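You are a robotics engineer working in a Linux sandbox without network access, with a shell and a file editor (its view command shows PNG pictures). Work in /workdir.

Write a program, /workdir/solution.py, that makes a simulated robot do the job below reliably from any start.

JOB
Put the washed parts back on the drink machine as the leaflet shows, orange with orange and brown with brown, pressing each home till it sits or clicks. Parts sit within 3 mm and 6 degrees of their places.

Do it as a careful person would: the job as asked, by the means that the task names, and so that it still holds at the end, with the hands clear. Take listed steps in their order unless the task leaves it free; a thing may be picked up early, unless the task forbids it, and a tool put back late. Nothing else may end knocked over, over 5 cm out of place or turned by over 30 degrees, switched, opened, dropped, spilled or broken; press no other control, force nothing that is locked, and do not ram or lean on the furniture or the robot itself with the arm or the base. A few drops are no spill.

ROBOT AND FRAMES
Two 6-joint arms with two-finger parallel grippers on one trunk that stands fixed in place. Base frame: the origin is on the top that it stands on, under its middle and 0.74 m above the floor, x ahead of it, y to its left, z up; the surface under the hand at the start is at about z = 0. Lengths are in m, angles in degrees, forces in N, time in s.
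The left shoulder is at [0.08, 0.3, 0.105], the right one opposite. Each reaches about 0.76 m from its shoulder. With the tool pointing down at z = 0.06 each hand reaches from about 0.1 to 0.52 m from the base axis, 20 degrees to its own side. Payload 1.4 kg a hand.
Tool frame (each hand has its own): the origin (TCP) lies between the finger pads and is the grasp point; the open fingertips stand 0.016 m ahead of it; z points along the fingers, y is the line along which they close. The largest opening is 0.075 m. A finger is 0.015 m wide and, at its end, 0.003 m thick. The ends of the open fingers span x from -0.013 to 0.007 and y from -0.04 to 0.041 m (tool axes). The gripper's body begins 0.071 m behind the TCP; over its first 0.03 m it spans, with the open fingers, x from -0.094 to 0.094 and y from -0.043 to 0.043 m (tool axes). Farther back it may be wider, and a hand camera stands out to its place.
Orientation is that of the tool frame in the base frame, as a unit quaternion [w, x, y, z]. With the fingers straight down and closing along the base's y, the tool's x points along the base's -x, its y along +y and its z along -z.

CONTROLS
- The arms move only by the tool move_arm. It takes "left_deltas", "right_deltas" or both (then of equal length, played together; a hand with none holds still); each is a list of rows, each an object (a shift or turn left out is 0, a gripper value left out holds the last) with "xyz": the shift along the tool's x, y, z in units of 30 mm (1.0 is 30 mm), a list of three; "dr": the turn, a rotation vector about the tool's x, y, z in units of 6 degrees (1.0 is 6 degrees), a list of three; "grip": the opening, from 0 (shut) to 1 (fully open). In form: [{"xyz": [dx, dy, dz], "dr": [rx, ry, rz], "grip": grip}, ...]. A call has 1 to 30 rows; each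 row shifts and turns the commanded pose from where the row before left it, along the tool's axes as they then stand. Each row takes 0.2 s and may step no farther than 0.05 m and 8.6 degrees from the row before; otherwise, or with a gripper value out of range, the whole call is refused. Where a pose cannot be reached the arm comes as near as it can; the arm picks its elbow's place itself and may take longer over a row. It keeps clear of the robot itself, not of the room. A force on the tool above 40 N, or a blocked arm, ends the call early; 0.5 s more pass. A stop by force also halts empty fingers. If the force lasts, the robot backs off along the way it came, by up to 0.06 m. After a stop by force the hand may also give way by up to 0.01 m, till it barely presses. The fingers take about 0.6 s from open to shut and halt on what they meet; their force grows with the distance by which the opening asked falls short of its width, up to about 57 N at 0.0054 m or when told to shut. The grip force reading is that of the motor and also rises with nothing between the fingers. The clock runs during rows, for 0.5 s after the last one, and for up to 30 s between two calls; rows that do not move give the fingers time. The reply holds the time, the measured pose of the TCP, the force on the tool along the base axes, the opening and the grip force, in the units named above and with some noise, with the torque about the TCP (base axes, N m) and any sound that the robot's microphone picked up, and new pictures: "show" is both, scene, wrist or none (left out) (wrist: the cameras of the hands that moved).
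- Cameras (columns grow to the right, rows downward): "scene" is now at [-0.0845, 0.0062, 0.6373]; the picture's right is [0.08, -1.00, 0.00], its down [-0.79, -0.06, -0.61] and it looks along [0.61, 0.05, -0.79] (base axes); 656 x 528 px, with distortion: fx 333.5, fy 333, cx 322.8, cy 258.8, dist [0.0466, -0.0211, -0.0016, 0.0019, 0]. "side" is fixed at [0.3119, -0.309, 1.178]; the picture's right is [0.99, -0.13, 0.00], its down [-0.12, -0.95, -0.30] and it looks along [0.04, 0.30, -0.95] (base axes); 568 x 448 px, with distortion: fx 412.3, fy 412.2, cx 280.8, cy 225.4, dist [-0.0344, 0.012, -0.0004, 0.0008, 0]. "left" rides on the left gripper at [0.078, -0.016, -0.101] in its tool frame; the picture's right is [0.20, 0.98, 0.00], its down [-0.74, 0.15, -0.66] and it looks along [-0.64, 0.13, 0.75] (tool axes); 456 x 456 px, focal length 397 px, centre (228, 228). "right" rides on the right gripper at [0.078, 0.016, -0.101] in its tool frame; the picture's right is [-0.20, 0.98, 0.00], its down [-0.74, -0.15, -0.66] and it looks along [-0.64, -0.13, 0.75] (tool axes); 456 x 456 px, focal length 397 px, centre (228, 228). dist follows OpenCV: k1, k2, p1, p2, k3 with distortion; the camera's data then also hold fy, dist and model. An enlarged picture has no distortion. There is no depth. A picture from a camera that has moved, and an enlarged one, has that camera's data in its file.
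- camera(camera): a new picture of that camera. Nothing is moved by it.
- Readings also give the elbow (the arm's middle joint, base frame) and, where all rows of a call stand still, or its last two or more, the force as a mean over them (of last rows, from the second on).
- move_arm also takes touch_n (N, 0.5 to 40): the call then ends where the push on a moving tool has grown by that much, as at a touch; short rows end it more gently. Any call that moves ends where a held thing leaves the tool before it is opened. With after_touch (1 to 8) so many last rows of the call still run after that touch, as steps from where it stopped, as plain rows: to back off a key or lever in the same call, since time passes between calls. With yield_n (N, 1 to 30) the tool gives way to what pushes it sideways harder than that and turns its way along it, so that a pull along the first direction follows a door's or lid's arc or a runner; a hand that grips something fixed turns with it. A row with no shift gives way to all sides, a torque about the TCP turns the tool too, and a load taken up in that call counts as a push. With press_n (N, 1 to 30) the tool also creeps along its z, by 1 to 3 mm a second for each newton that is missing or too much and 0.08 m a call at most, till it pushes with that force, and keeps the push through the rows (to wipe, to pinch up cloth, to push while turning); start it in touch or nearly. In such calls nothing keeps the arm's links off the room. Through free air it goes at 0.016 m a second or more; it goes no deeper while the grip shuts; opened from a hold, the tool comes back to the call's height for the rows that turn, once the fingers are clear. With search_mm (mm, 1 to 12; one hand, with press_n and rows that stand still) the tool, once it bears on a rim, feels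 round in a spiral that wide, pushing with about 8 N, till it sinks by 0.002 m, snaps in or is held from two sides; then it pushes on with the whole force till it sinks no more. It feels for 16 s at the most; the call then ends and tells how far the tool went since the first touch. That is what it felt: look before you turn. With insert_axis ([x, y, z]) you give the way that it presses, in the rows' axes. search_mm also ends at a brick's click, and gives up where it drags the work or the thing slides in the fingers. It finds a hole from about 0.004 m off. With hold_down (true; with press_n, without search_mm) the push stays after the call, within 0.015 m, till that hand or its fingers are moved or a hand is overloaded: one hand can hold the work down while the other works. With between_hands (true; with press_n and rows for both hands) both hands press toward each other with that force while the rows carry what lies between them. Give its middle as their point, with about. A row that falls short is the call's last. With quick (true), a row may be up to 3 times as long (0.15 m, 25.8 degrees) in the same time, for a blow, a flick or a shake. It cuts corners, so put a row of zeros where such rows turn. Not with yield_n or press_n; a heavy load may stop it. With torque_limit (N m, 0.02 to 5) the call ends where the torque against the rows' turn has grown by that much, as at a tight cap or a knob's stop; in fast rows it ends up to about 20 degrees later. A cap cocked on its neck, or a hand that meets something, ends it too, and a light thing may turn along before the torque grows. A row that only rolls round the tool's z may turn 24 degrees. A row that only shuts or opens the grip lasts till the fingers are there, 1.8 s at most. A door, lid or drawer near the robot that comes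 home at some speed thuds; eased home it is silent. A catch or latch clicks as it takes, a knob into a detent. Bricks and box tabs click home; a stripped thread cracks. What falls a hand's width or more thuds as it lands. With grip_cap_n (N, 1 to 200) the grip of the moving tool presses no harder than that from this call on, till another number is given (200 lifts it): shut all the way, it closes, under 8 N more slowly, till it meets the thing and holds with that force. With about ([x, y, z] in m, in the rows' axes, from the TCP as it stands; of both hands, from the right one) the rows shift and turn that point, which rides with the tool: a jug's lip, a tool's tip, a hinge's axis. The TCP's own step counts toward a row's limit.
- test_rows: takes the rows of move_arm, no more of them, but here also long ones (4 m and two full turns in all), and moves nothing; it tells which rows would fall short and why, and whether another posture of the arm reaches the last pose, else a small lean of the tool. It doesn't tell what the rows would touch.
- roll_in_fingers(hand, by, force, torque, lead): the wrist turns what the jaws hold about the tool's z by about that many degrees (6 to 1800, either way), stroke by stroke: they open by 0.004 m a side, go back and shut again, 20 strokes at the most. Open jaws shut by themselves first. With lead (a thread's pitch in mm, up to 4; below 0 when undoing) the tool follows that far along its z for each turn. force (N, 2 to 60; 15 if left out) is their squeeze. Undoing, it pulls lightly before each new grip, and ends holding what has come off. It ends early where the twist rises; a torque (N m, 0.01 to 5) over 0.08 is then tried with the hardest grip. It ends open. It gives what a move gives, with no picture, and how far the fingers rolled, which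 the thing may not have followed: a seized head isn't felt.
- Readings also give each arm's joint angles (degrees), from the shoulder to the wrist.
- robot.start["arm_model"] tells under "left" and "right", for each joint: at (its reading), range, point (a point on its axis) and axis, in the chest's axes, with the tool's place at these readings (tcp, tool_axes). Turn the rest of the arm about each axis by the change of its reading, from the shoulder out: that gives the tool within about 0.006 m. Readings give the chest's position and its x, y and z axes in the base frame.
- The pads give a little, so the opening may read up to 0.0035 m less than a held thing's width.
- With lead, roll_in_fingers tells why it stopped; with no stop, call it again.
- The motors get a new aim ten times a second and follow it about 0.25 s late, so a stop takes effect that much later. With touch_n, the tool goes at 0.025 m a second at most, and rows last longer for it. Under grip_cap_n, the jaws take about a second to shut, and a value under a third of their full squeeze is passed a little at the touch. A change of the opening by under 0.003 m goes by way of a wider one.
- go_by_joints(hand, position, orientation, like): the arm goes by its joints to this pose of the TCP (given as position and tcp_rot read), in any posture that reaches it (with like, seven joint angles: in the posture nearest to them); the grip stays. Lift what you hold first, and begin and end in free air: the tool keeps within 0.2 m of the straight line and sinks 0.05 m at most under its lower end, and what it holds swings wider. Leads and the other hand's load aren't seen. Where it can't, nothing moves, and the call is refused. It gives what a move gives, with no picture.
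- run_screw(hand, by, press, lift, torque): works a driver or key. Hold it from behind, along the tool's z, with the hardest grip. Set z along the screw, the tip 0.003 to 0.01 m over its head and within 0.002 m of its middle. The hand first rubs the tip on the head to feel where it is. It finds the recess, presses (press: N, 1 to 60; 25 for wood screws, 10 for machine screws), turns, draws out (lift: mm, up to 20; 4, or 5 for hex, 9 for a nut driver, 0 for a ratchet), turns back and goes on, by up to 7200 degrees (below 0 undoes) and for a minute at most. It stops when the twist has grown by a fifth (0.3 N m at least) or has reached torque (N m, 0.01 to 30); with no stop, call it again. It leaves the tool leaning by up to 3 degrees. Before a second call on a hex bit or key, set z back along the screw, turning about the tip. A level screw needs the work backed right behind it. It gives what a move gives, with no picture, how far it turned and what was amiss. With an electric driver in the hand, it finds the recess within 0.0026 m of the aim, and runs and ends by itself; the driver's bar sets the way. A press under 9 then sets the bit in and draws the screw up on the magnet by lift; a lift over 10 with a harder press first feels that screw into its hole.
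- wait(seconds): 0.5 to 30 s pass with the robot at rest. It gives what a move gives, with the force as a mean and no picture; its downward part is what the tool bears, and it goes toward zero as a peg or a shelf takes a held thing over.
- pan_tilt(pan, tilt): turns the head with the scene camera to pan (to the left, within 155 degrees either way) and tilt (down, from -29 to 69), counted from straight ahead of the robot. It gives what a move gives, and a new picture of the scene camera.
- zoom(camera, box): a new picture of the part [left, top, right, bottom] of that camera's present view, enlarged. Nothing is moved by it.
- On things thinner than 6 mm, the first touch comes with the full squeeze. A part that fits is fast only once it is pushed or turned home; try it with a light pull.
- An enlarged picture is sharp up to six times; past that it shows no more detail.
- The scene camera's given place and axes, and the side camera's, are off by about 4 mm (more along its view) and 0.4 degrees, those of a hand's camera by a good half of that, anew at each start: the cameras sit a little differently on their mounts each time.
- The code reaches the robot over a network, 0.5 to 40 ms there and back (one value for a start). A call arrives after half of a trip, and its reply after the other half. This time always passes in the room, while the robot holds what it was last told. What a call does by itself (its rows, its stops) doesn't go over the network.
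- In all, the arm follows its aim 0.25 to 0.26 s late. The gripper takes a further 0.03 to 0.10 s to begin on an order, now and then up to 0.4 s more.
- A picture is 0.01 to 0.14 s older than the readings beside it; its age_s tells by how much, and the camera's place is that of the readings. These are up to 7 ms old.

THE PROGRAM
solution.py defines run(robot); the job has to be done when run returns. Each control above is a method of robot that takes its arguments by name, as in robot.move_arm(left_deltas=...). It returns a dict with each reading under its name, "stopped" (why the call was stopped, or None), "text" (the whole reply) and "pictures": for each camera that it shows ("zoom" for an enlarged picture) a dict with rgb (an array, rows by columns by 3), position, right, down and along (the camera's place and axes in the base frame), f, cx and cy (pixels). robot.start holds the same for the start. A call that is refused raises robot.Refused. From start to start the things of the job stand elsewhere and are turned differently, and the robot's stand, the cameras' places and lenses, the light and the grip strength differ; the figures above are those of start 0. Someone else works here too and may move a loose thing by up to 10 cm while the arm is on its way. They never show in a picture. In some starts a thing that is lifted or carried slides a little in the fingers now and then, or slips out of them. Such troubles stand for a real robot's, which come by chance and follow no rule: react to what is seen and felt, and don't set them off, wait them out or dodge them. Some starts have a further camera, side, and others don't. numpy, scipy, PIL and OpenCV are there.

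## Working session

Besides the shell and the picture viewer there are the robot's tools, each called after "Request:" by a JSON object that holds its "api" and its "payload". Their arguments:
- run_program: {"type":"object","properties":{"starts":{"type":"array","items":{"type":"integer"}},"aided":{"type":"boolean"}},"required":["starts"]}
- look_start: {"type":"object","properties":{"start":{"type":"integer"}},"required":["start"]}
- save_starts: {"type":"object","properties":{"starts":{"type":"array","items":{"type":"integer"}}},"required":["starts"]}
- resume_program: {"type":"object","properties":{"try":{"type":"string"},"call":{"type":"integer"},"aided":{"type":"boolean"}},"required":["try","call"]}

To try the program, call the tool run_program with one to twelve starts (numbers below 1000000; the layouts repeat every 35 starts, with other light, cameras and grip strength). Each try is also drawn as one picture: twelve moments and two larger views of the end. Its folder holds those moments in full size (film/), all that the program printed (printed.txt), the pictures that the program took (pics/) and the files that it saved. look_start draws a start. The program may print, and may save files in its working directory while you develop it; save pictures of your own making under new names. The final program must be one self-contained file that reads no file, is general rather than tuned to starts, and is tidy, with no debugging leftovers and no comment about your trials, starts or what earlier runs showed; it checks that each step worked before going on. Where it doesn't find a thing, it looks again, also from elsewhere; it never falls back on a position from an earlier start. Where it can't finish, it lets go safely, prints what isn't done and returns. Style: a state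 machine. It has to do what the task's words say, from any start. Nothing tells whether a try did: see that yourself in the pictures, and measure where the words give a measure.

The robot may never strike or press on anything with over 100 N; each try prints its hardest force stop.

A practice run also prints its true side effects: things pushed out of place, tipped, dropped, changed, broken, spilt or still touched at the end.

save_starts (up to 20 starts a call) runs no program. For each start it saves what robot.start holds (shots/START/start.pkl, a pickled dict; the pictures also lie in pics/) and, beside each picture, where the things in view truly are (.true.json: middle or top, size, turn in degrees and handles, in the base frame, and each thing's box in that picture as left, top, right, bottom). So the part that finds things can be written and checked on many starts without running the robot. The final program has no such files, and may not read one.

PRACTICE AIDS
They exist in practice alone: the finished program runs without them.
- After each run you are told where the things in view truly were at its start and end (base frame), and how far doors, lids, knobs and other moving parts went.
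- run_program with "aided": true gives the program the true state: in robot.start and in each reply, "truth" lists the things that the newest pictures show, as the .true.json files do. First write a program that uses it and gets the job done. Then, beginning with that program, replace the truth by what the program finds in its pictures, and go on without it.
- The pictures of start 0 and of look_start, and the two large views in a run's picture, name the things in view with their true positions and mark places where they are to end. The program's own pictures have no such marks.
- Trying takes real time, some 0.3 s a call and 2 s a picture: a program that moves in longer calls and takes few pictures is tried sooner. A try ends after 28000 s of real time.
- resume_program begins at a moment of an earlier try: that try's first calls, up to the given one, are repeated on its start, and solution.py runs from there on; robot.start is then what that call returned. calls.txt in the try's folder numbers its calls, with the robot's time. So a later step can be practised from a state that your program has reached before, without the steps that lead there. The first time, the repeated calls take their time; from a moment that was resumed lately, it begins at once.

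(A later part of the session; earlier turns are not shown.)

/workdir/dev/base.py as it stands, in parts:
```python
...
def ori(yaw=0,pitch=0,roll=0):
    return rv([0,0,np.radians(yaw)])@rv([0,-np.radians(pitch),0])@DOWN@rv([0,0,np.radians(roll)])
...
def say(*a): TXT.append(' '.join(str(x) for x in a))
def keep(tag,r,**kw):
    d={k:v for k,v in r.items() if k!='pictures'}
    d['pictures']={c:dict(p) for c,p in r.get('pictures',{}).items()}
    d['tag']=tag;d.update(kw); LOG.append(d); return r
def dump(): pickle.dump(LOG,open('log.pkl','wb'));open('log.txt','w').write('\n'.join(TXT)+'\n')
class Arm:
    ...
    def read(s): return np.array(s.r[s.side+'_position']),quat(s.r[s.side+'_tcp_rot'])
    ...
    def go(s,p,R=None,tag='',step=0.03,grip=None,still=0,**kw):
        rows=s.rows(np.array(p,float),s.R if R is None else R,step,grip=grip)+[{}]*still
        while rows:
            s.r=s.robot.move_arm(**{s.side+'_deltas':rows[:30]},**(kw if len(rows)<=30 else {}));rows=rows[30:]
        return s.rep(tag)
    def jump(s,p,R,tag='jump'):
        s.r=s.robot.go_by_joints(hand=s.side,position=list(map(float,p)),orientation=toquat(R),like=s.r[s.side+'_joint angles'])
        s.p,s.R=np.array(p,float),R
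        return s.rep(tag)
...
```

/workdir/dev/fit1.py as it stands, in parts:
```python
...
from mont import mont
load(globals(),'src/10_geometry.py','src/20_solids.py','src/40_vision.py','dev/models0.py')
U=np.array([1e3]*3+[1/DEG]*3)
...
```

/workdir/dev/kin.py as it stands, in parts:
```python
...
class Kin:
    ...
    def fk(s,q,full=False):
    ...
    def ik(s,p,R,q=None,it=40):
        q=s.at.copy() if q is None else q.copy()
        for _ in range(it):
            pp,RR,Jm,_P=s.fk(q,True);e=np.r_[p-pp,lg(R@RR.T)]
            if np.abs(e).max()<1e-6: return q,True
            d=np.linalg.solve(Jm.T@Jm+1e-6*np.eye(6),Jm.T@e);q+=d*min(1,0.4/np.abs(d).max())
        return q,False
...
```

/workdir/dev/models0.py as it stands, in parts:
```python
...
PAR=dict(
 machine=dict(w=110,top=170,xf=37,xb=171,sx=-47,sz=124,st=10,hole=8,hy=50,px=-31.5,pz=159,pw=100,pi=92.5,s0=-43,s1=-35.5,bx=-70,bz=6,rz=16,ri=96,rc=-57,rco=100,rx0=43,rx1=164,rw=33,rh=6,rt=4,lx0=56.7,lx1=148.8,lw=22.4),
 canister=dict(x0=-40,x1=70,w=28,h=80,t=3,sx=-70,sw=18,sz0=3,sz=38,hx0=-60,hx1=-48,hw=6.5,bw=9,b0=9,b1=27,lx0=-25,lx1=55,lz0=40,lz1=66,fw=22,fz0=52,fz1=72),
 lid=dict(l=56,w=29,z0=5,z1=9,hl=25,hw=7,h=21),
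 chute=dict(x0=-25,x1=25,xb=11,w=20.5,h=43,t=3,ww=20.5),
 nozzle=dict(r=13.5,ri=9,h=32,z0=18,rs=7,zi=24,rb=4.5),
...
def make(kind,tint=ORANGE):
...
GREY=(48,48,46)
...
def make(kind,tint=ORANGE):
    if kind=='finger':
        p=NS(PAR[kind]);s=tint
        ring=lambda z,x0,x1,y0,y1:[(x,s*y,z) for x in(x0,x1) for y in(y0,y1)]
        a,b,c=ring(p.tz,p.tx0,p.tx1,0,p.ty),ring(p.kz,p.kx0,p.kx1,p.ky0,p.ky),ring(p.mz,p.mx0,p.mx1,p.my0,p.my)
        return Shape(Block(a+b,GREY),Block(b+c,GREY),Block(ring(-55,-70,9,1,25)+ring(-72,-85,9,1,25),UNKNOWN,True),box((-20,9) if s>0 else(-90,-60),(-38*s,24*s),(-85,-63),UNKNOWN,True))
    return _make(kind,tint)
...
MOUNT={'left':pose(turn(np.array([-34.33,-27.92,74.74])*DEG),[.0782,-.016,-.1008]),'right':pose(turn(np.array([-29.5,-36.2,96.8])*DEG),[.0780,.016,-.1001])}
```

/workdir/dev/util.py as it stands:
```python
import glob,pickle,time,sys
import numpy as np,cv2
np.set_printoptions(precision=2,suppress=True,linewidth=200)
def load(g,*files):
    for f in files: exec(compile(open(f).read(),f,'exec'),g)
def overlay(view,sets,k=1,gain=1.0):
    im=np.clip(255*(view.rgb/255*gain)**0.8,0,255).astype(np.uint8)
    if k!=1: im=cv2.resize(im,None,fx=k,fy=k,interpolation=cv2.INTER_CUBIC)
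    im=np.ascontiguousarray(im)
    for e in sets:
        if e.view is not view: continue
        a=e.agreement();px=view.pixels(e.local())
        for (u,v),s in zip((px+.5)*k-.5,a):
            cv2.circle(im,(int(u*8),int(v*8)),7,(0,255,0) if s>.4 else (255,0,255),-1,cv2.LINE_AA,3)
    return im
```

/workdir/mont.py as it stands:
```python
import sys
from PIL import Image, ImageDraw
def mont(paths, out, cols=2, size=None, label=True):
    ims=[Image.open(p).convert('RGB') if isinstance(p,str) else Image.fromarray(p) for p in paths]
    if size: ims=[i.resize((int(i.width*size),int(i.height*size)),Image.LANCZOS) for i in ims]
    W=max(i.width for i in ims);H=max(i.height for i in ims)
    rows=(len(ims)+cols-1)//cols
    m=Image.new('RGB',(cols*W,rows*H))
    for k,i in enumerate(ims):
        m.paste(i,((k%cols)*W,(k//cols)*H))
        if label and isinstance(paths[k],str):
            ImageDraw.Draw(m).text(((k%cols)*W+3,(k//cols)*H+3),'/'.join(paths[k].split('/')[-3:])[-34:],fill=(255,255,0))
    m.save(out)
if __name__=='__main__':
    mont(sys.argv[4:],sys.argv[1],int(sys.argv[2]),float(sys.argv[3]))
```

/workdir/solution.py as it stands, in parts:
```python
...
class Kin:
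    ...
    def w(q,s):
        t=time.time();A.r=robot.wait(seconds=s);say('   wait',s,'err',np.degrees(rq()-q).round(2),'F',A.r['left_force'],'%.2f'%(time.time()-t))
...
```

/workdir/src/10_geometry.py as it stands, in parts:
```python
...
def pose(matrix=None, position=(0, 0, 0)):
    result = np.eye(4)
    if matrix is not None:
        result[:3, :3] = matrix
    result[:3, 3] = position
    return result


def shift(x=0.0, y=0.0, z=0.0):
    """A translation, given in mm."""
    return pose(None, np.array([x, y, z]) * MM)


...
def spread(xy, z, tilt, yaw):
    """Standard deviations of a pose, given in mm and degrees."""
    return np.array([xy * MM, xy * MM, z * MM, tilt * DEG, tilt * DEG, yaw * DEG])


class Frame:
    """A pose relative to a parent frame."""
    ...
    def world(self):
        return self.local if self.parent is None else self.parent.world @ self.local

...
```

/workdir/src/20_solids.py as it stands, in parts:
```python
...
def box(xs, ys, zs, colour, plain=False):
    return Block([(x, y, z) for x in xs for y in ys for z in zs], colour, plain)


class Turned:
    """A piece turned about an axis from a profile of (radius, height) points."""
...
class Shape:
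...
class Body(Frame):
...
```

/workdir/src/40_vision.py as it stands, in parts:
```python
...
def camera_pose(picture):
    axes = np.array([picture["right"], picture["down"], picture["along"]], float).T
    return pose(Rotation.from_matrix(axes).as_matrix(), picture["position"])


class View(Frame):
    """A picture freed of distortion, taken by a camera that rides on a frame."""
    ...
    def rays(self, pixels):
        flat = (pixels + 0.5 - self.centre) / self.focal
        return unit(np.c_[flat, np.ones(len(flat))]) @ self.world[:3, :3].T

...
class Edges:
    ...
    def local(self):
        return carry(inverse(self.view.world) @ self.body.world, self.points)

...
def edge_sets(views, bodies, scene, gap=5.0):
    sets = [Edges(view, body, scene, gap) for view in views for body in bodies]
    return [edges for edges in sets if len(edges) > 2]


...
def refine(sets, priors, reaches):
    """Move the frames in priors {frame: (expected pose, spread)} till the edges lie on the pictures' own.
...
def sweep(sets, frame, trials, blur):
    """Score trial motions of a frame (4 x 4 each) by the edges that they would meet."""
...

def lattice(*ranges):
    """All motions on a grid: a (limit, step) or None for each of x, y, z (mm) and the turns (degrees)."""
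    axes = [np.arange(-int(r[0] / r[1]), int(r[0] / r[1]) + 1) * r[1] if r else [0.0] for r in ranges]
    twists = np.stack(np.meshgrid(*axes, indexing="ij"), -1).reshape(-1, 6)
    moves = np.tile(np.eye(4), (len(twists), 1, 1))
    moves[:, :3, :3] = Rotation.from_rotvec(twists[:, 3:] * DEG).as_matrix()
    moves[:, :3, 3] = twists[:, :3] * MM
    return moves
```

```bash
cd /workdir
cat > dev/t_dyn.py <<'E'
def run(robot):
  try:
    L=Arm(robot,'left');R=Arm(robot,'right');K=Kin(robot.start,'left');keep('start',robot.start)
    for A,sg in((L,1),(R,-1)):
        A.go([0.36,0.3*sg,0.16],ori(0,10),tag='up')
        A.jump([0.15,0.47*sg,0.17],ori(50*sg,10))
    A=L
    A.jump([0.2,0.2,0.22],ori(-15,25));A.go([0.25,0.09,0.24],ori(-15,30))
    q0=np.radians(A.r['left_joint angles'])[J];q0,_=K.ik(A.p,A.R,q0)
    def rq():
        p,Rm=A.read();return K.ik(p,Rm,q0)[0]
    def seq(qs):
        rows=[]
        for q in qs:
            p,Rm=K.fk(q);rows+=A.rows(p,Rm,step=.049,ang=8.5)
        A.r=robot.move_arm(left_deltas=rows);return len(rows)
    D=np.radians([.65,.6,.8,.9,1.,.7])*np.array([1,1,-1,-1,1,1])
    rng=np.random.default_rng(0)
    V={'plain':None,'comp':None,'a':[(a,1) for a in np.linspace(1.6,.4,10)],'b':[(a,1) for a in np.linspace(2.5,.7,10)],'c':[(a,2) for a in np.linspace(1.5,.5,8)],'d':[(a,1) for a in np.linspace(2.5,.9,20)],'e':[(a,1) for a in np.linspace(2.2,1,6)]}
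    for name,v in V.items():
        E=[];P=[]
        for i in range(10):
            qn=rq();q=q0+np.radians(rng.uniform(-1.5,1.5,6));qs=[q]
            if name=='comp': qs=[q+np.sign(q-qn)*abs(D)]*3+[q]
            if v:
                for k,(a,n) in enumerate(v): qs+=[q+(-1)**k*a*D]*n
                qs+=[q]
            n=seq(qs);E.append(np.degrees(rq()-q));P.append((A.read()[0]-K.fk(q)[0])*1e3)
        say(name,n,'\n  mean',np.mean(E,0).round(2),np.mean(P,0).round(2),'\n  sd',np.std(E,0).round(2),np.std(P,0).round(2),A.r['time'],A.r['left_force'])
  finally: dump()
E
cat dev/base.py dev/kin.py dev/t_dyn.py > solution.py
```

```text
(no output)
```

Request:
{"api": "run_program", "payload": {"starts": [0]}}

```text
start 0: the program ran to its end; ended at 201 s after 76 calls; force stops 0; side effects: none; picture: runs/008_start0/film.png
truly, at the start (base frame, m): mixing funnel middle [0.246, 0.306, 0.028], turned -90.0 degrees; steam trap middle [0.25, 0.223, 0.016], turned -90.0 degrees; auger middle [0.385, 0.242, 0.023], turned -90.0 degrees; mixing funnel middle [0.298, -0.243, 0.028], turned -90.0 degrees; steam trap middle [0.302, -0.16, 0.016], turned -90.0 degrees; auger middle [0.437, -0.18, 0.023], turned -90.0 degrees; drip pan middle [0.526, 0.306, 0.017], turned -90.0 degrees; drip grille middle [0.578, -0.274, 0.019], turned -90.0 degrees; front panel middle [0.462, -0.139, 0.036], turned 0.0 degrees; outlet nozzle middle [0.246, 0.373, 0.025], turned -90.0 degrees; orange canister middle [0.386, 0.315, 0.048], turned -90.0 degrees; powder chute middle [0.248, 0.446, 0.03], turned -90.0 degrees; canister lid middle [0.391, 0.412, 0.019], turned -90.0 degrees; outlet nozzle middle [0.298, -0.31, 0.025], turned -90.0 degrees; cocoa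 canister middle [0.438, -0.253, 0.048], turned -90.0 degrees; powder chute middle [0.3, -0.383, 0.03], turned -90.0 degrees
truly, at the end (base frame, m): mixing funnel middle [0.246, 0.306, 0.028], turned -90.0 degrees; steam trap middle [0.25, 0.223, 0.016], turned -90.0 degrees; auger middle [0.385, 0.242, 0.023], turned -90.0 degrees; mixing funnel middle [0.298, -0.243, 0.028], turned -90.0 degrees; steam trap middle [0.302, -0.16, 0.016], turned -90.0 degrees; auger middle [0.437, -0.18, 0.023], turned -90.0 degrees; drip pan middle [0.526, 0.306, 0.017], turned -90.0 degrees; drip grille middle [0.578, -0.274, 0.019], turned -90.0 degrees; front panel middle [0.462, -0.139, 0.036], turned 0.0 degrees; outlet nozzle middle [0.246, 0.373, 0.025], turned -90.0 degrees; orange canister middle [0.386, 0.315, 0.048], turned -90.0 degrees; powder chute middle [0.248, 0.446, 0.03], turned -90.0 degrees; canister lid middle [0.391, 0.412, 0.019], turned -90.0 degrees; outlet nozzle middle [0.298, -0.31, 0.025], turned -90.0 degrees; cocoa canister middle [0.438, -0.253, 0.048], turned -90.0 degrees; powder chute middle [0.3, -0.383, 0.03], turned -90.0 degrees
```

```bash
cd /workdir; cat runs/008_start0/log.txt | tail -n +7| cut -c1-200
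```

```text
plain 1 
  mean [ 0.01  0.18 -0.01  0.17 -0.3   0.12] [-0.8  -0.58 -1.2 ] 
  sd [0.36 0.66 0.95 0.8  0.67 0.66] [3.67 3.03 6.03] 16.1 [1.4, -2.1, 0.1]
comp 4 
  mean [-0.14  0.11  0.09  0.01 -0.12 -0.14] [ 0.31  0.35 -0.98] 
  sd [0.13 0.28 0.39 0.31 0.18 0.13] [0.67 1.08 1.49] 29.6 [-0.2, 0.1, -2.0]
a 12 
  mean [ 0.07  0.24  0.12 -0.23 -0.   -0.  ] [ 0.45 -1.24 -1.48] 
  sd [0.11 0.43 0.42 0.3  0.28 0.22] [0.86 0.83 2.82] 59.0 [1.6, 0.5, 0.2]
b 12 
  mean [ 0.16  0.32  0.08 -0.16  0.05  0.3 ] [ 0.21 -1.65 -1.64] 
  sd [0.1  0.29 0.42 0.26 0.2  0.11] [0.89 0.61 1.8 ] 88.5 [0.2, -0.2, 0.7]
c 18 
  mean [ 0.06  0.19 -0.03  0.16 -0.07  0.23] [-0.53 -0.39 -0.89] 
  sd [0.12 0.11 0.15 0.14 0.11 0.1 ] [0.46 0.35 0.38] 130.0 [-1.5, 1.4, -3.8]
d 22 
  mean [ 0.11  0.33 -0.25  0.27  0.01  0.3 ] [-0.29 -0.76 -0.54] 
  sd [0.13 0.19 0.28 0.17 0.19 0.13] [0.5  0.73 1.34] 179.6 [0.4, -1.1, 0.1]
e 8 
  mean [ 0.21  0.52 -0.71  0.36 -0.02  0.38] [-0.07 -2.1   0.82] 
  sd [0.18 0.29 0.4  0.19 0.33 0.2 ] [0.51 0.95 2.47] 201.0 [-1.3, 1.3, -2.6]
```

```bash
cd /workdir
python3 -c "
import pickle,numpy as np
np.set_printoptions(precision=4,suppress=True,linewidth=200)
for n in (0,13,5):
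  s=pickle.load(open('shots/%d/start.pkl'%n,'rb'))
  print(s['chest position'],s['chest axes'])
  for h in ('left','right'):
    m=s['arm_model'][h]
    if n==0:
      for k,v in m.items(): print(h,k,v)
    else: print(m['point'][0],m['range'])
"
```

```text
[-0.0001, -0.0, 0.1048] [[1.0, 0.0, 0.0], [0.0, 1.0, 0.0], [0.0, 0.0, 1.0]]
left at [0.67, 25.22, 0.0, 77.52, 77.88, 89.08, 0.87]
left range [[-148.0, 173.0], [-88.0, 118.0], [0.0, 0.0], [2.0, 175.0], [-88.0, 88.0], [2.0, 178.0], [-118.0, 118.0]]
left point [[0.06, 0.3, -0.0409], [0.08, 0.2997, 0.0], [0.08, 0.2997, 0.0], [0.1925, 0.2984, 0.2389], [0.4447, 0.2955, 0.2433], [0.4834, 0.295, 0.1689], [0.4435, 0.2949, 0.1341]]
left axis [[0.0, 0.0, -1.0], [0.0117, 0.9999, 0.0], [0.0, 0.0, 0.0], [0.0117, 0.9999, 0.0], [0.0117, 0.9999, 0.0], [0.9999, -0.0117, -0.0109], [0.011, 0.0159, 0.9998]]
left slides [False, False, False, False, False, False, False]
left tcp [0.398, 0.2927, 0.0036]
left tool_axes [[-0.9999, -0.0035, 0.0111], [-0.0037, 0.9999, -0.0158], [-0.011, -0.0159, -0.9998]]
right at [0.59, 25.93, 0.0, 73.56, 81.4, 89.17, 0.85]
right range [[-148.0, 173.0], [-88.0, 118.0], [0.0, 0.0], [2.0, 175.0], [-88.0, 88.0], [2.0, 178.0], [-118.0, 118.0]]
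right point [[0.06, -0.3, -0.0409], [0.08, -0.2998, 0.0], [0.08, -0.2998, 0.0], [0.1954, -0.2986, 0.2375], [0.4469, -0.296, 0.2563], [0.4853, -0.2956, 0.1817], [0.4452, -0.2955, 0.147]]
right axis [[0.0, 0.0, 1.0], [-0.0104, 0.9999, 0.0], [0.0, 0.0, 0.0], [-0.0104, 0.9999, 0.0], [-0.0104, 0.9999, 0.0], [-0.9998, -0.0104, 0.0154], [-0.0156, 0.0143, -0.9998]]
right slides [False, False, False, False, False, False, False]
right tcp [0.3992, -0.2934, 0.0167]
right tool_axes [[-0.9999, 0.0045, 0.0157], [0.0047, 0.9999, 0.0142], [-0.0156, 0.0143, -0.9998]]
[-0.0, -0.0001, 0.1049] [[1.0, 0.0, 0.0], [0.0, 1.0, 0.0], [0.0, 0.0, 1.0]]
[0.06, 0.3, -0.0409] [[-148.0, 173.0], [-88.0, 118.0], [0.0, 0.0], [2.0, 175.0], [-88.0, 88.0], [2.0, 178.0], [-118.0, 118.0]]
[0.06, -0.3, -0.0409] [[-148.0, 173.0], [-88.0, 118.0], [0.0, 0.0], [2.0, 175.0], [-88.0, 88.0], [2.0, 178.0], [-118.0, 118.0]]
[-0.0001, -0.0002, 0.105] [[1.0, 0.0, 0.0], [0.0, 1.0, 0.0], [0.0, 0.0, 1.0]]
[0.06, 0.3, -0.0409] [[-148.0, 173.0], [-88.0, 118.0], [0.0, 0.0], [2.0, 175.0], [-88.0, 88.0], [2.0, 178.0], [-118.0, 118.0]]
[0.06, -0.3, -0.0409] [[-148.0, 173.0], [-88.0, 118.0], [0.0, 0.0], [2.0, 175.0], [-88.0, 88.0], [2.0, 178.0], [-118.0, 118.0]]
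```

```bash
cd /workdir; python3 - <<'E'
import pickle,sys
sys.path.insert(0,'.')
from mont import mont
ims=[]
for p in ['runs/006_start12','runs/006_start14']:
    log=pickle.load(open(p+'/log.pkl','rb'))
    ims+=[r['pictures']['zoom']['rgb'] for r in log if r['tag']=='hand']
mont(ims[:9],'pics/a.png',3,0.8)
E
```

```text
(no output)
```

View /workdir/pics/a.png

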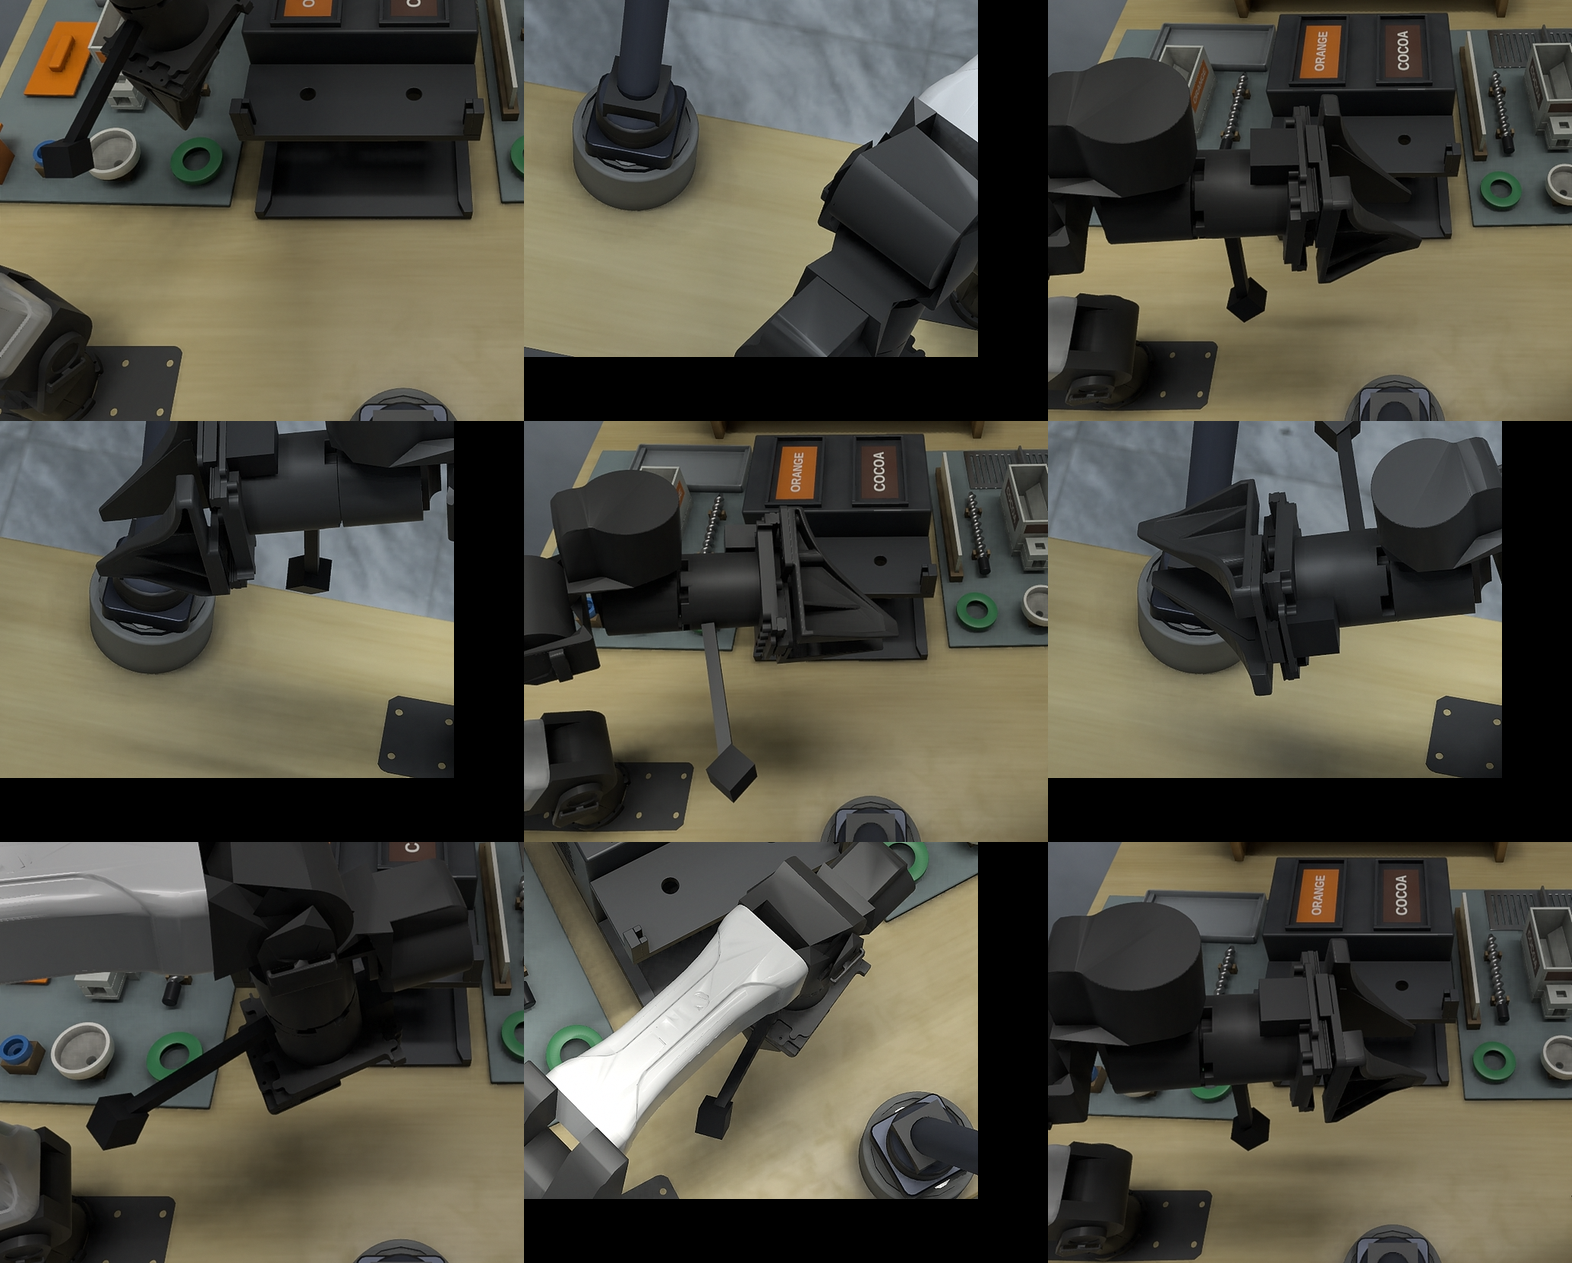

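```bash
cd /workdir
cp dev/bundle.pkl dev/bundle0.pkl; (OMP_NUM_THREADS=1 python3 dev/fit2.py r 4w 3w r 3w 2.5w 2.5w > dev/fit2.out 2>&1 &) ; python3 - <<'E'
import pickle,numpy as np,glob
from scipy.optimize import least_squares
from scipy.spatial.transform import Rotation as Rot
np.set_printoptions(precision=5,suppress=True,linewidth=200)
def fk(P,s,q):
    x0,y0,r0,z0,a,b,c,d,tz,tx,ty=P;q=np.radians(q)
    R=Rot.from_rotvec([0,0,-s*q[0]]).as_matrix();ry=lambda t:Rot.from_rotvec([0,t,0]).as_matrix()
    p=np.array([x0,s*y0,0])+R@(np.array([r0,0,z0])+ry(q[1])@[0,0,a]+ry(q[1]+q[2])@[-c,0,b]+ry(q[1]+q[2]+q[3])@[0,0,d])
    R=R@ry(q[1]+q[2]+q[3])@Rot.from_rotvec([-s*(q[4]-np.pi/2),0,0]).as_matrix()@Rot.from_rotvec([0,0,-s*q[5]]).as_matrix()
    return p+R@[tx,ty,tz],R
D=[]
for f in glob.glob('runs/00[5-8]*/log.pkl'):
    for r in pickle.load(open(f,'rb')):
        for h,s in(('left',1),('right',-1)):
            if h+'_position' in r: D.append((s,np.array(r[h+'_joint angles'])[[0,1,3,4,5,6]],np.array(r[h+'_position']),r[h+'_tcp_rot']))
D=list({(s,*q.round(0)):(s,q,p,w) for s,q,p,w in D}.values())
for f in glob.glob('shots/*/start.pkl'):
    r=pickle.load(open(f,'rb'))
    for h,s in(('left',1),('right',-1)):
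        m=r['arm_model'][h];D+=[(s,np.array(m['at'])[[0,1,3,4,5,6]],np.array(r[h+'_position']),r[h+'_tcp_rot'])]*3
P0=np.array([.06,.3,.02,.105,.264,.245,.06,.074,.166,.044,0])
o=least_squares(lambda P:np.concatenate([fk(P,s,q)[0]-p for s,q,p,w in D]),P0);print(len(D),o.x,o.fun.std())
e=np.array([np.degrees((Rot.from_matrix(fk(o.x,s,q)[1]).inv()*Rot.from_quat([*w[1:],w[0]])).as_rotvec()) for s,q,p,w in D]);print(e.mean(0),e.std(0))
E
```

```text
240 [ 0.05998  0.29997  0.0199   0.10509  0.26402  0.24502  0.06002  0.07413  0.16625  0.04391 -0.00001] 0.00016226686164355668
[ 0.00385 -0.00814 -0.00271] [0.0475  0.05733 0.053  ]
```

```bash
cd /workdir; python3 - <<'E'
import pickle,sys
sys.path.insert(0,'.')
from mont import mont
ims=[]
for p in ['runs/005_start0','runs/006_start12','runs/006_start14','runs/006_start16']:
    log=pickle.load(open(p+'/log.pkl','rb'))
    ims+=[r['pictures']['scene']['rgb'] for r in log if r['tag']=='scene'][:1]
ims+=['shots/13/pics/000_scene.png','shots/7/pics/000_scene.png']
mont(ims,'pics/a.png',3,0.9)
import glob
mont(sorted(glob.glob('shots/*/pics/000_side.png'))[:9],'pics/b.png',3,.9)
E
```

```text
(no output)
```

View /workdir/pics/a.png

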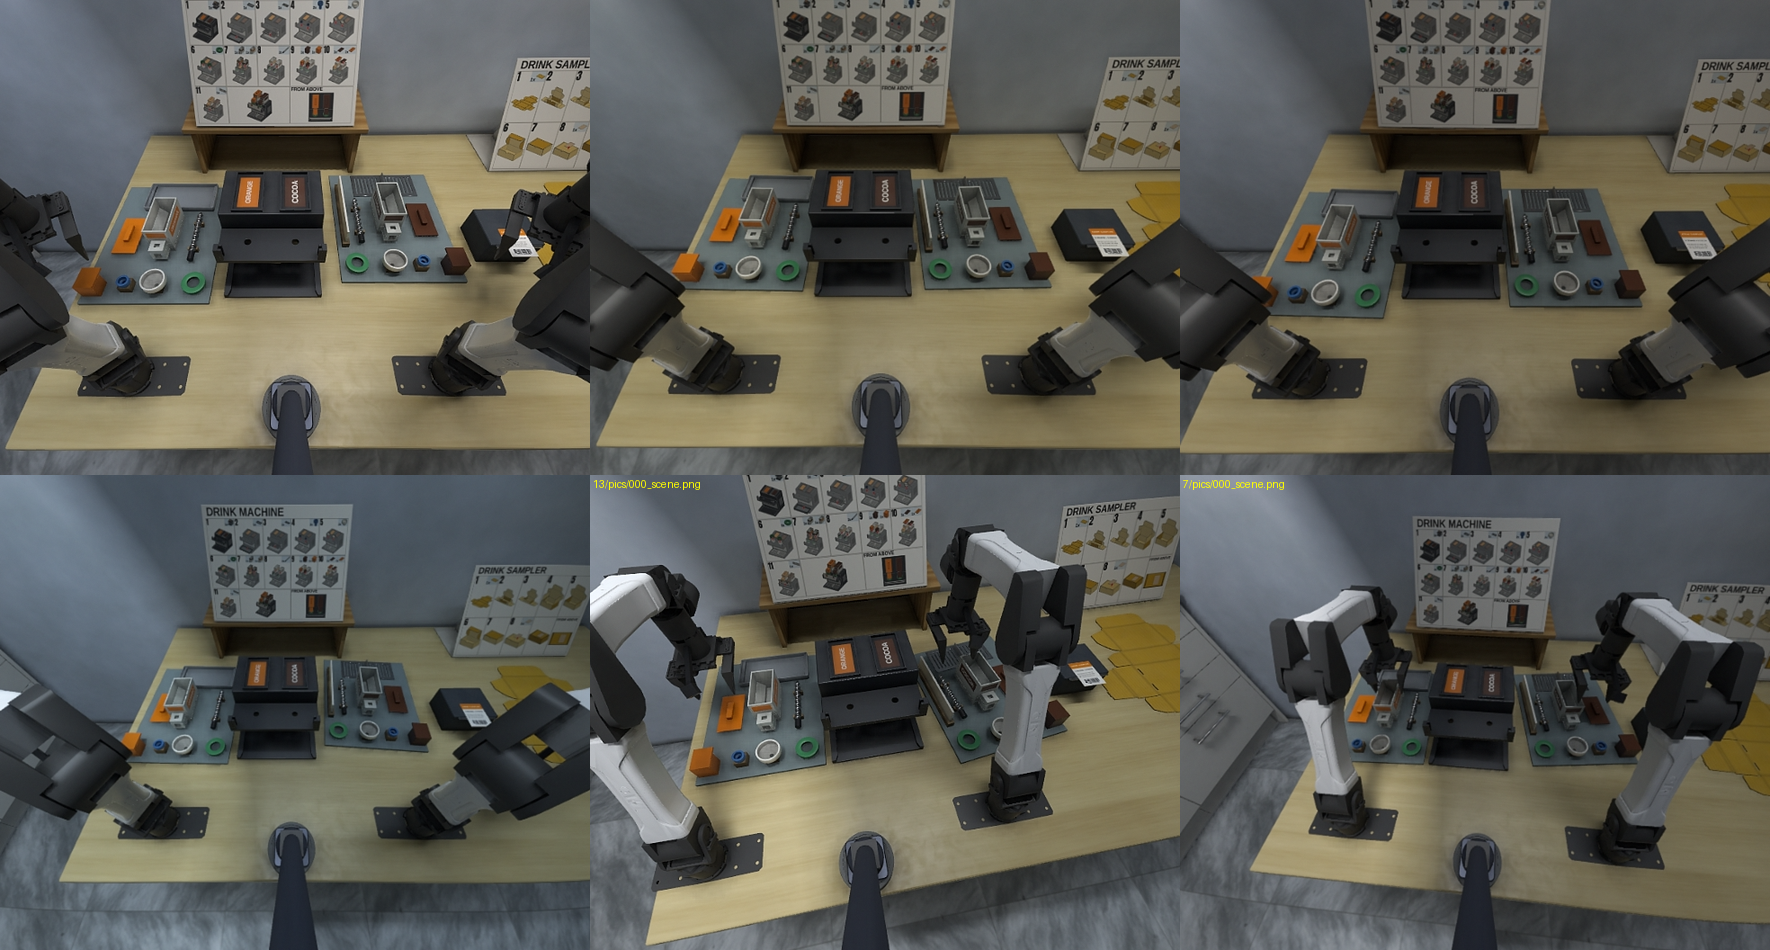

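View /workdir/pics/b.png

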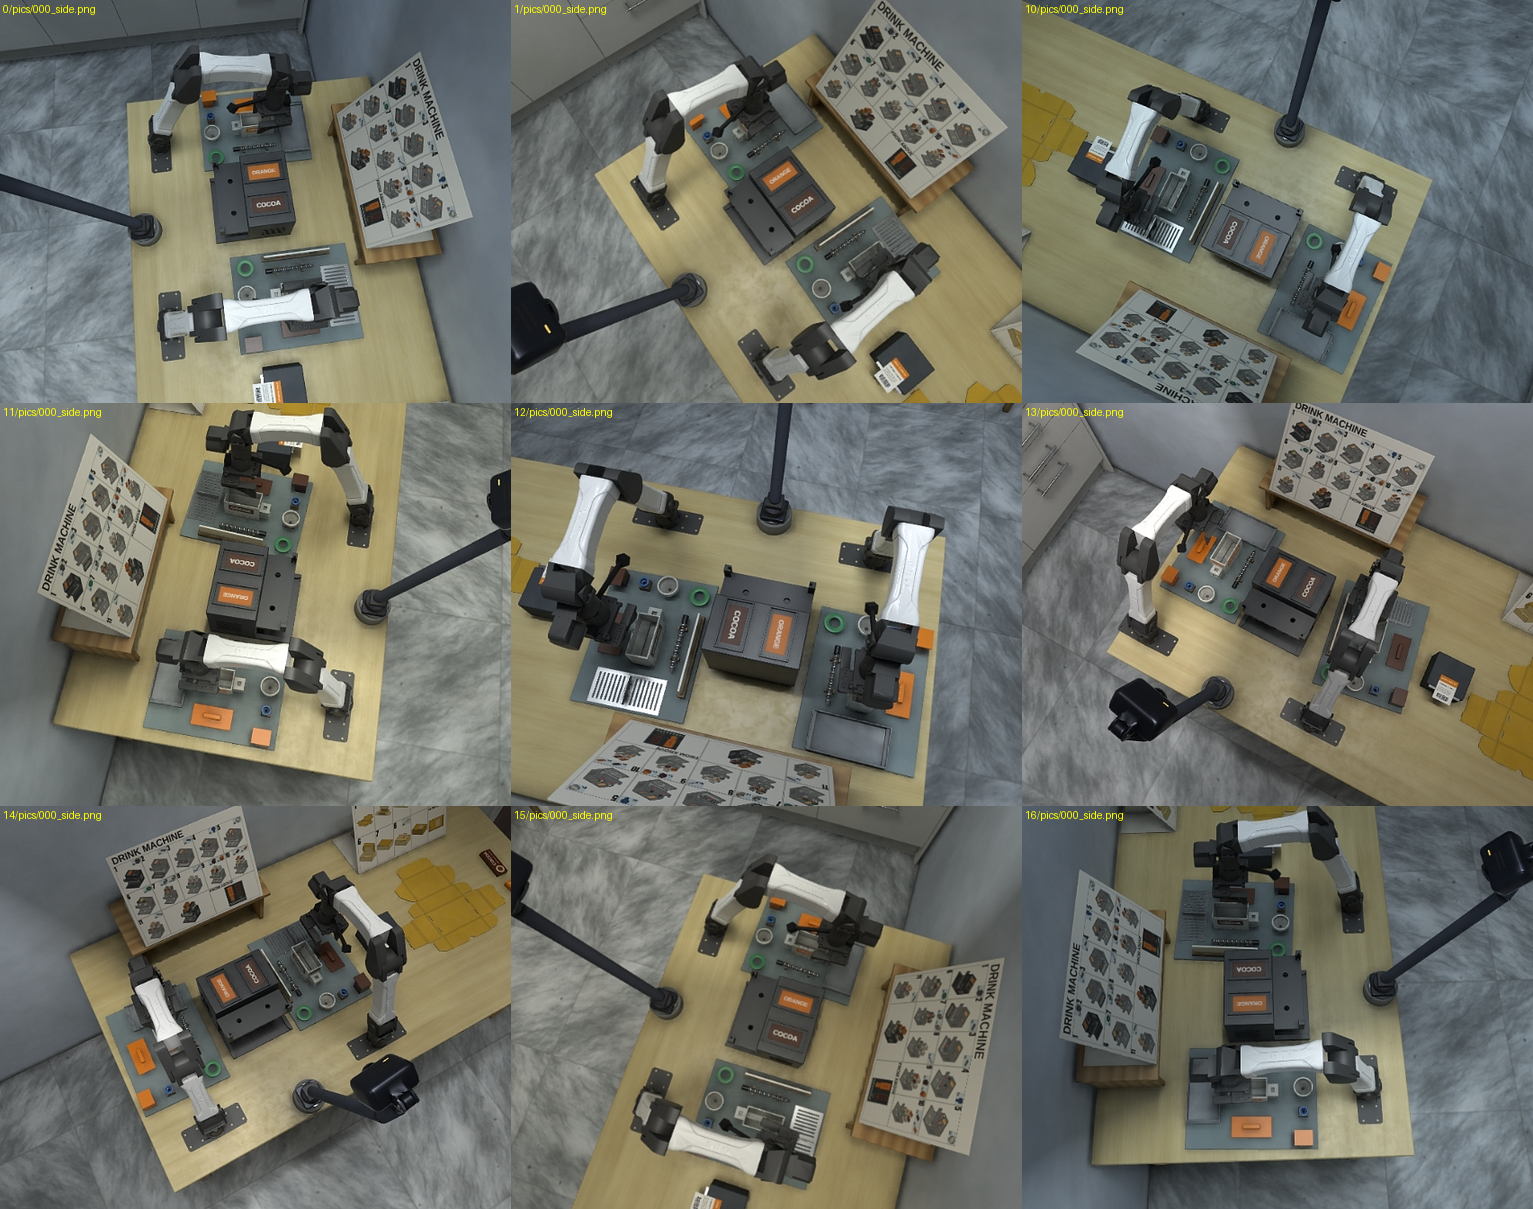

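```bash
cd /workdir; python3 - <<'E'
import sys;sys.path[:0]=['dev','.']
from util import *
load(globals(),'src/10_geometry.py','src/20_solids.py','src/40_vision.py')
log=pickle.load(open('runs/006_start12/log.pkl','rb'))
p=[r for r in log if r['tag']=='scene'][0]['pictures']['scene'];v=View(p,Frame(camera_pose(p)))
def at(u,w,z):
    r=v.rays(np.array([[(u-590)/.9,w/.9]]))[0];e=v.world[:3,3];return (e+r*(z-e[2])/r[2])*1e3-[293,40,0]
for n,u,w,z in [('legL',797,171,0),('legR',940,171,0),('topL',775,132,.1),('topR',958,132,.1),('topL',775,132,.13),('topR',958,132,.13),('box near bottom L',1068,262,0),('box near bottom R',1135,258,0),('box far L',1052,212,.05),('box far R',1112,208,.05),('mast',881,410,0),('mastL',853,410,0),('table corner',598,447,0),('tc2',742,135,0),('plateL',670,390,0),('plateR',780,358,0)]: print(n,at(u,w,z))
E
cat dev/fit2.out
```

```text
legL [372.94 227.37   0.  ]
legR [ 373.18 -232.1     0.  ]
topL [437.41 284.44 100.  ]
topR [ 437.7  -279.77  100.  ]
topL [391.94 266.33 130.  ]
topR [ 392.23 -266.39  130.  ]
box near bottom L [  28.11 -510.32    0.  ]
box near bottom R [  40.15 -684.33    0.  ]
box far L [ 151.37 -491.16   50.  ]
box far R [ 165.73 -655.5    50.  ]
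mast [-294.18  -41.64    0.  ]
mastL [-294.21    9.95    0.  ]
table corner [-350.04  447.65    0.  ]
tc2 [570.16 460.16   0.  ]
plateL [-261.2   361.54    0.  ]
plateR [-202.52  163.39    0.  ]
```

```bash
cd /workdir; cat > dev/hand_fit.py <<'E'
import sys;sys.path[:0]=['dev','.']
from util import *
from mont import mont
load(globals(),'src/10_geometry.py','src/20_solids.py','src/40_vision.py','dev/models0.py')
for k,d in pickle.load(open('dev/par_zoom.pkl','rb')).items(): PAR[k].update({a:b for a,b in d.items() if a in PAR[k]})
log=pickle.load(open('runs/006_start12/log.pkl','rb'))
items=[];last=None
for r in log:
    if r.get('side')=='left': last=r
    if r['tag']=='hand': items.append((last,r))
ims=[]
M=MOUNT['left']
for last,r in items[2:]:
    p=r['pictures']['zoom'];v=View(p,Frame(camera_pose(p)));w=last['left_tcp_rot']
    H=Frame(pose(Rotation.from_quat([*w[1:],w[0]]).as_matrix(),last['left_position']))
    G=[Body('f',make('finger',s),shift(y=s*last['left_width']*500),H) for s in(1,-1)]
    G+=[Body('palm',Shape(box((-94,7),(-43,43),(-95,-72),GREY),Turned([(0,-95),(29,-95),(29,-200),(0,-200)],GREY,(-44,0,0)),Turned([(0,-80),(32,-80),(32,-30),(0,-30)],GREY,(-44,0,-166),'x')),None,H),Body('cam',Shape(box((-13,13),(-13,13),(-28,-2),BLACK)),M,H)]
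    sets=edge_sets([v],G[:3],G,6);tr=lattice((24,3),(24,3),(24,3));H.local=H.local@tr[sweep(sets,H,tr,2.).argmax()]
    H0=H.local;refine(sets,{H:(H0,spread(5,5,3,3))},(8,6,4,4,3))
    ims.append(overlay(v,edge_sets([v],G,G,3),1.4,2.2))
mont(ims,'pics/a.png',2)
E
python3 dev/hand_fit.py; cat dev/fit2.out
```

```text
Traceback (most recent call last):
  File "/workdir/dev/hand_fit.py", line 18, in <module>
    sets=edge_sets([v],G[:3],G,6);tr=lattice((24,3),(24,3),(24,3));H.local=H.local@tr[sweep(sets,H,tr,2.).argmax()]
                                     ~~~~~~~^^^^^^^^^^^^^^^^^^^^^^
  File "src/40_vision.py", line 197, in lattice
    twists = np.stack(np.meshgrid(*axes, indexing="ij"), -1).reshape(-1, 6)
ValueError: cannot reshape array of size 14739 into shape (6)
```

View /workdir/pics/a.png

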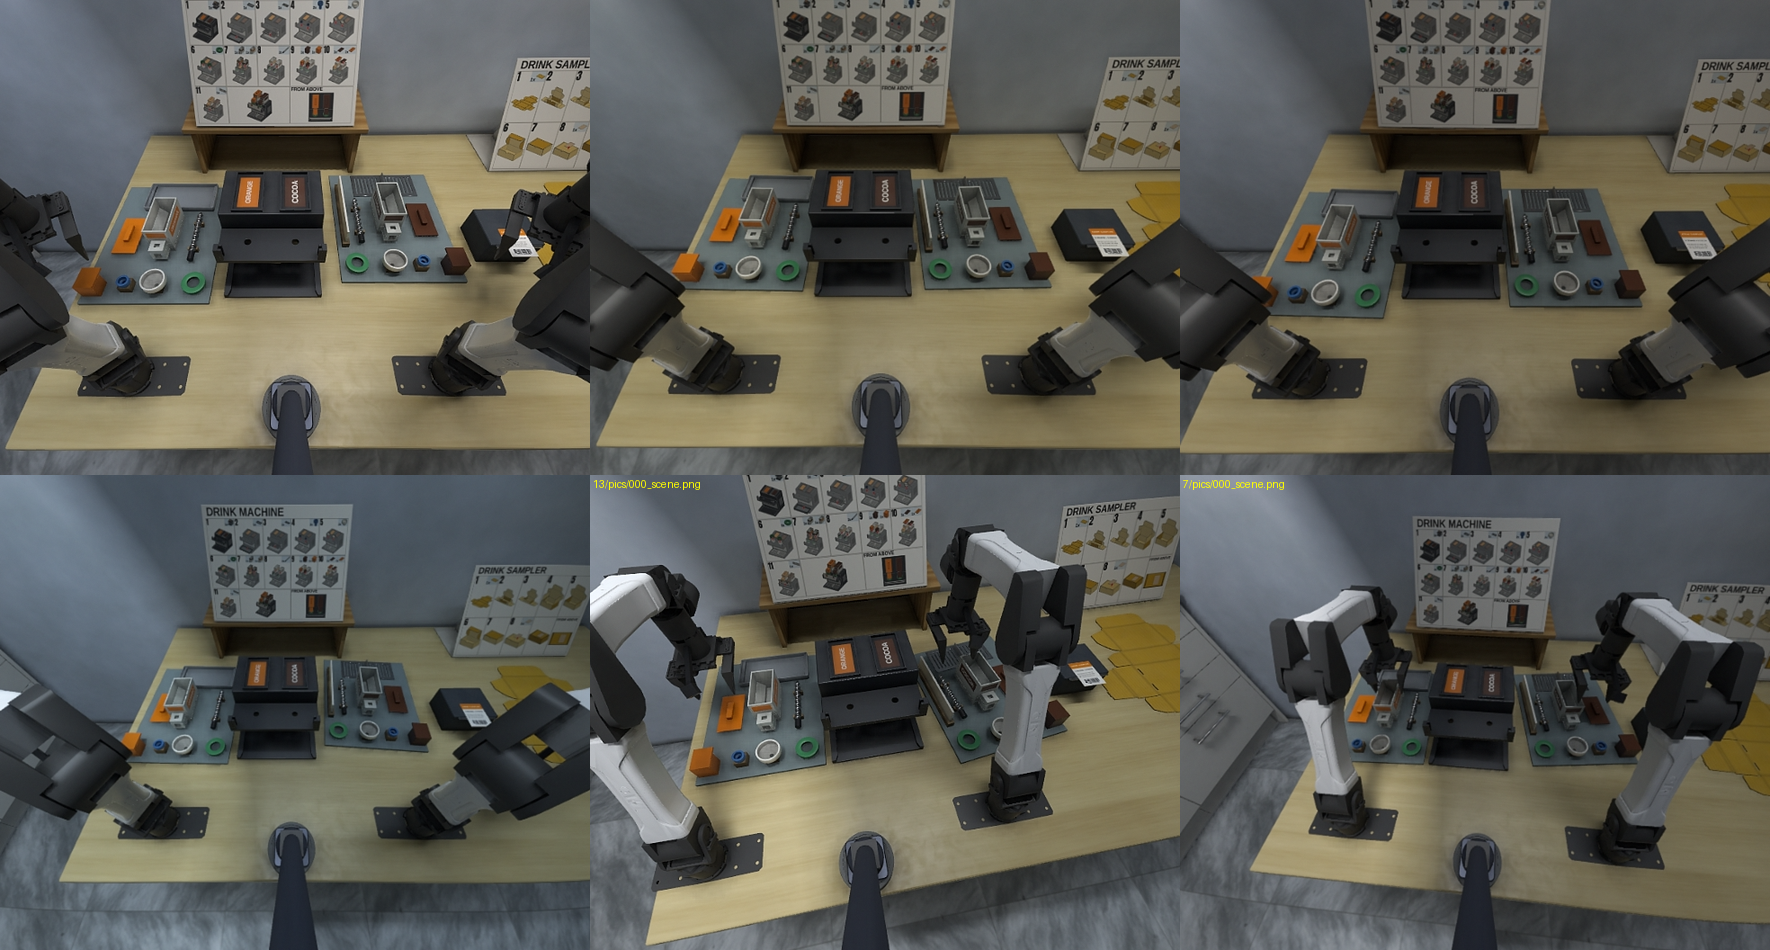

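```bash
cd /workdir; python3 - <<'E'
s=open('src/40_vision.py').read()
a=s.index('def lattice')
s=s[:a]+'''def lattice(x=None, y=None, z=None, roll=None, pitch=None, yaw=None):
    """All motions on a grid: a (limit, step) for each shift (mm) and turn (degrees) that varies."""
    axes = [np.arange(-int(r[0] / r[1]), int(r[0] / r[1]) + 1) * r[1] if r else [0.0]
            for r in (x, y, z, roll, pitch, yaw)]
    twists = np.stack(np.meshgrid(*axes, indexing="ij"), -1).reshape(-1, 6)
    moves = np.tile(np.eye(4), (len(twists), 1, 1))
    moves[:, :3, :3] = Rotation.from_rotvec(twists[:, 3:] * DEG).as_matrix()
    moves[:, :3, 3] = twists[:, :3] * MM
    return moves


'''
open('src/40_vision.py','w').write(s)
E
python3 dev/hand_fit.py && cp pics/a.png pics/c.png; cat dev/fit2.out
```

```text
(no output)
```

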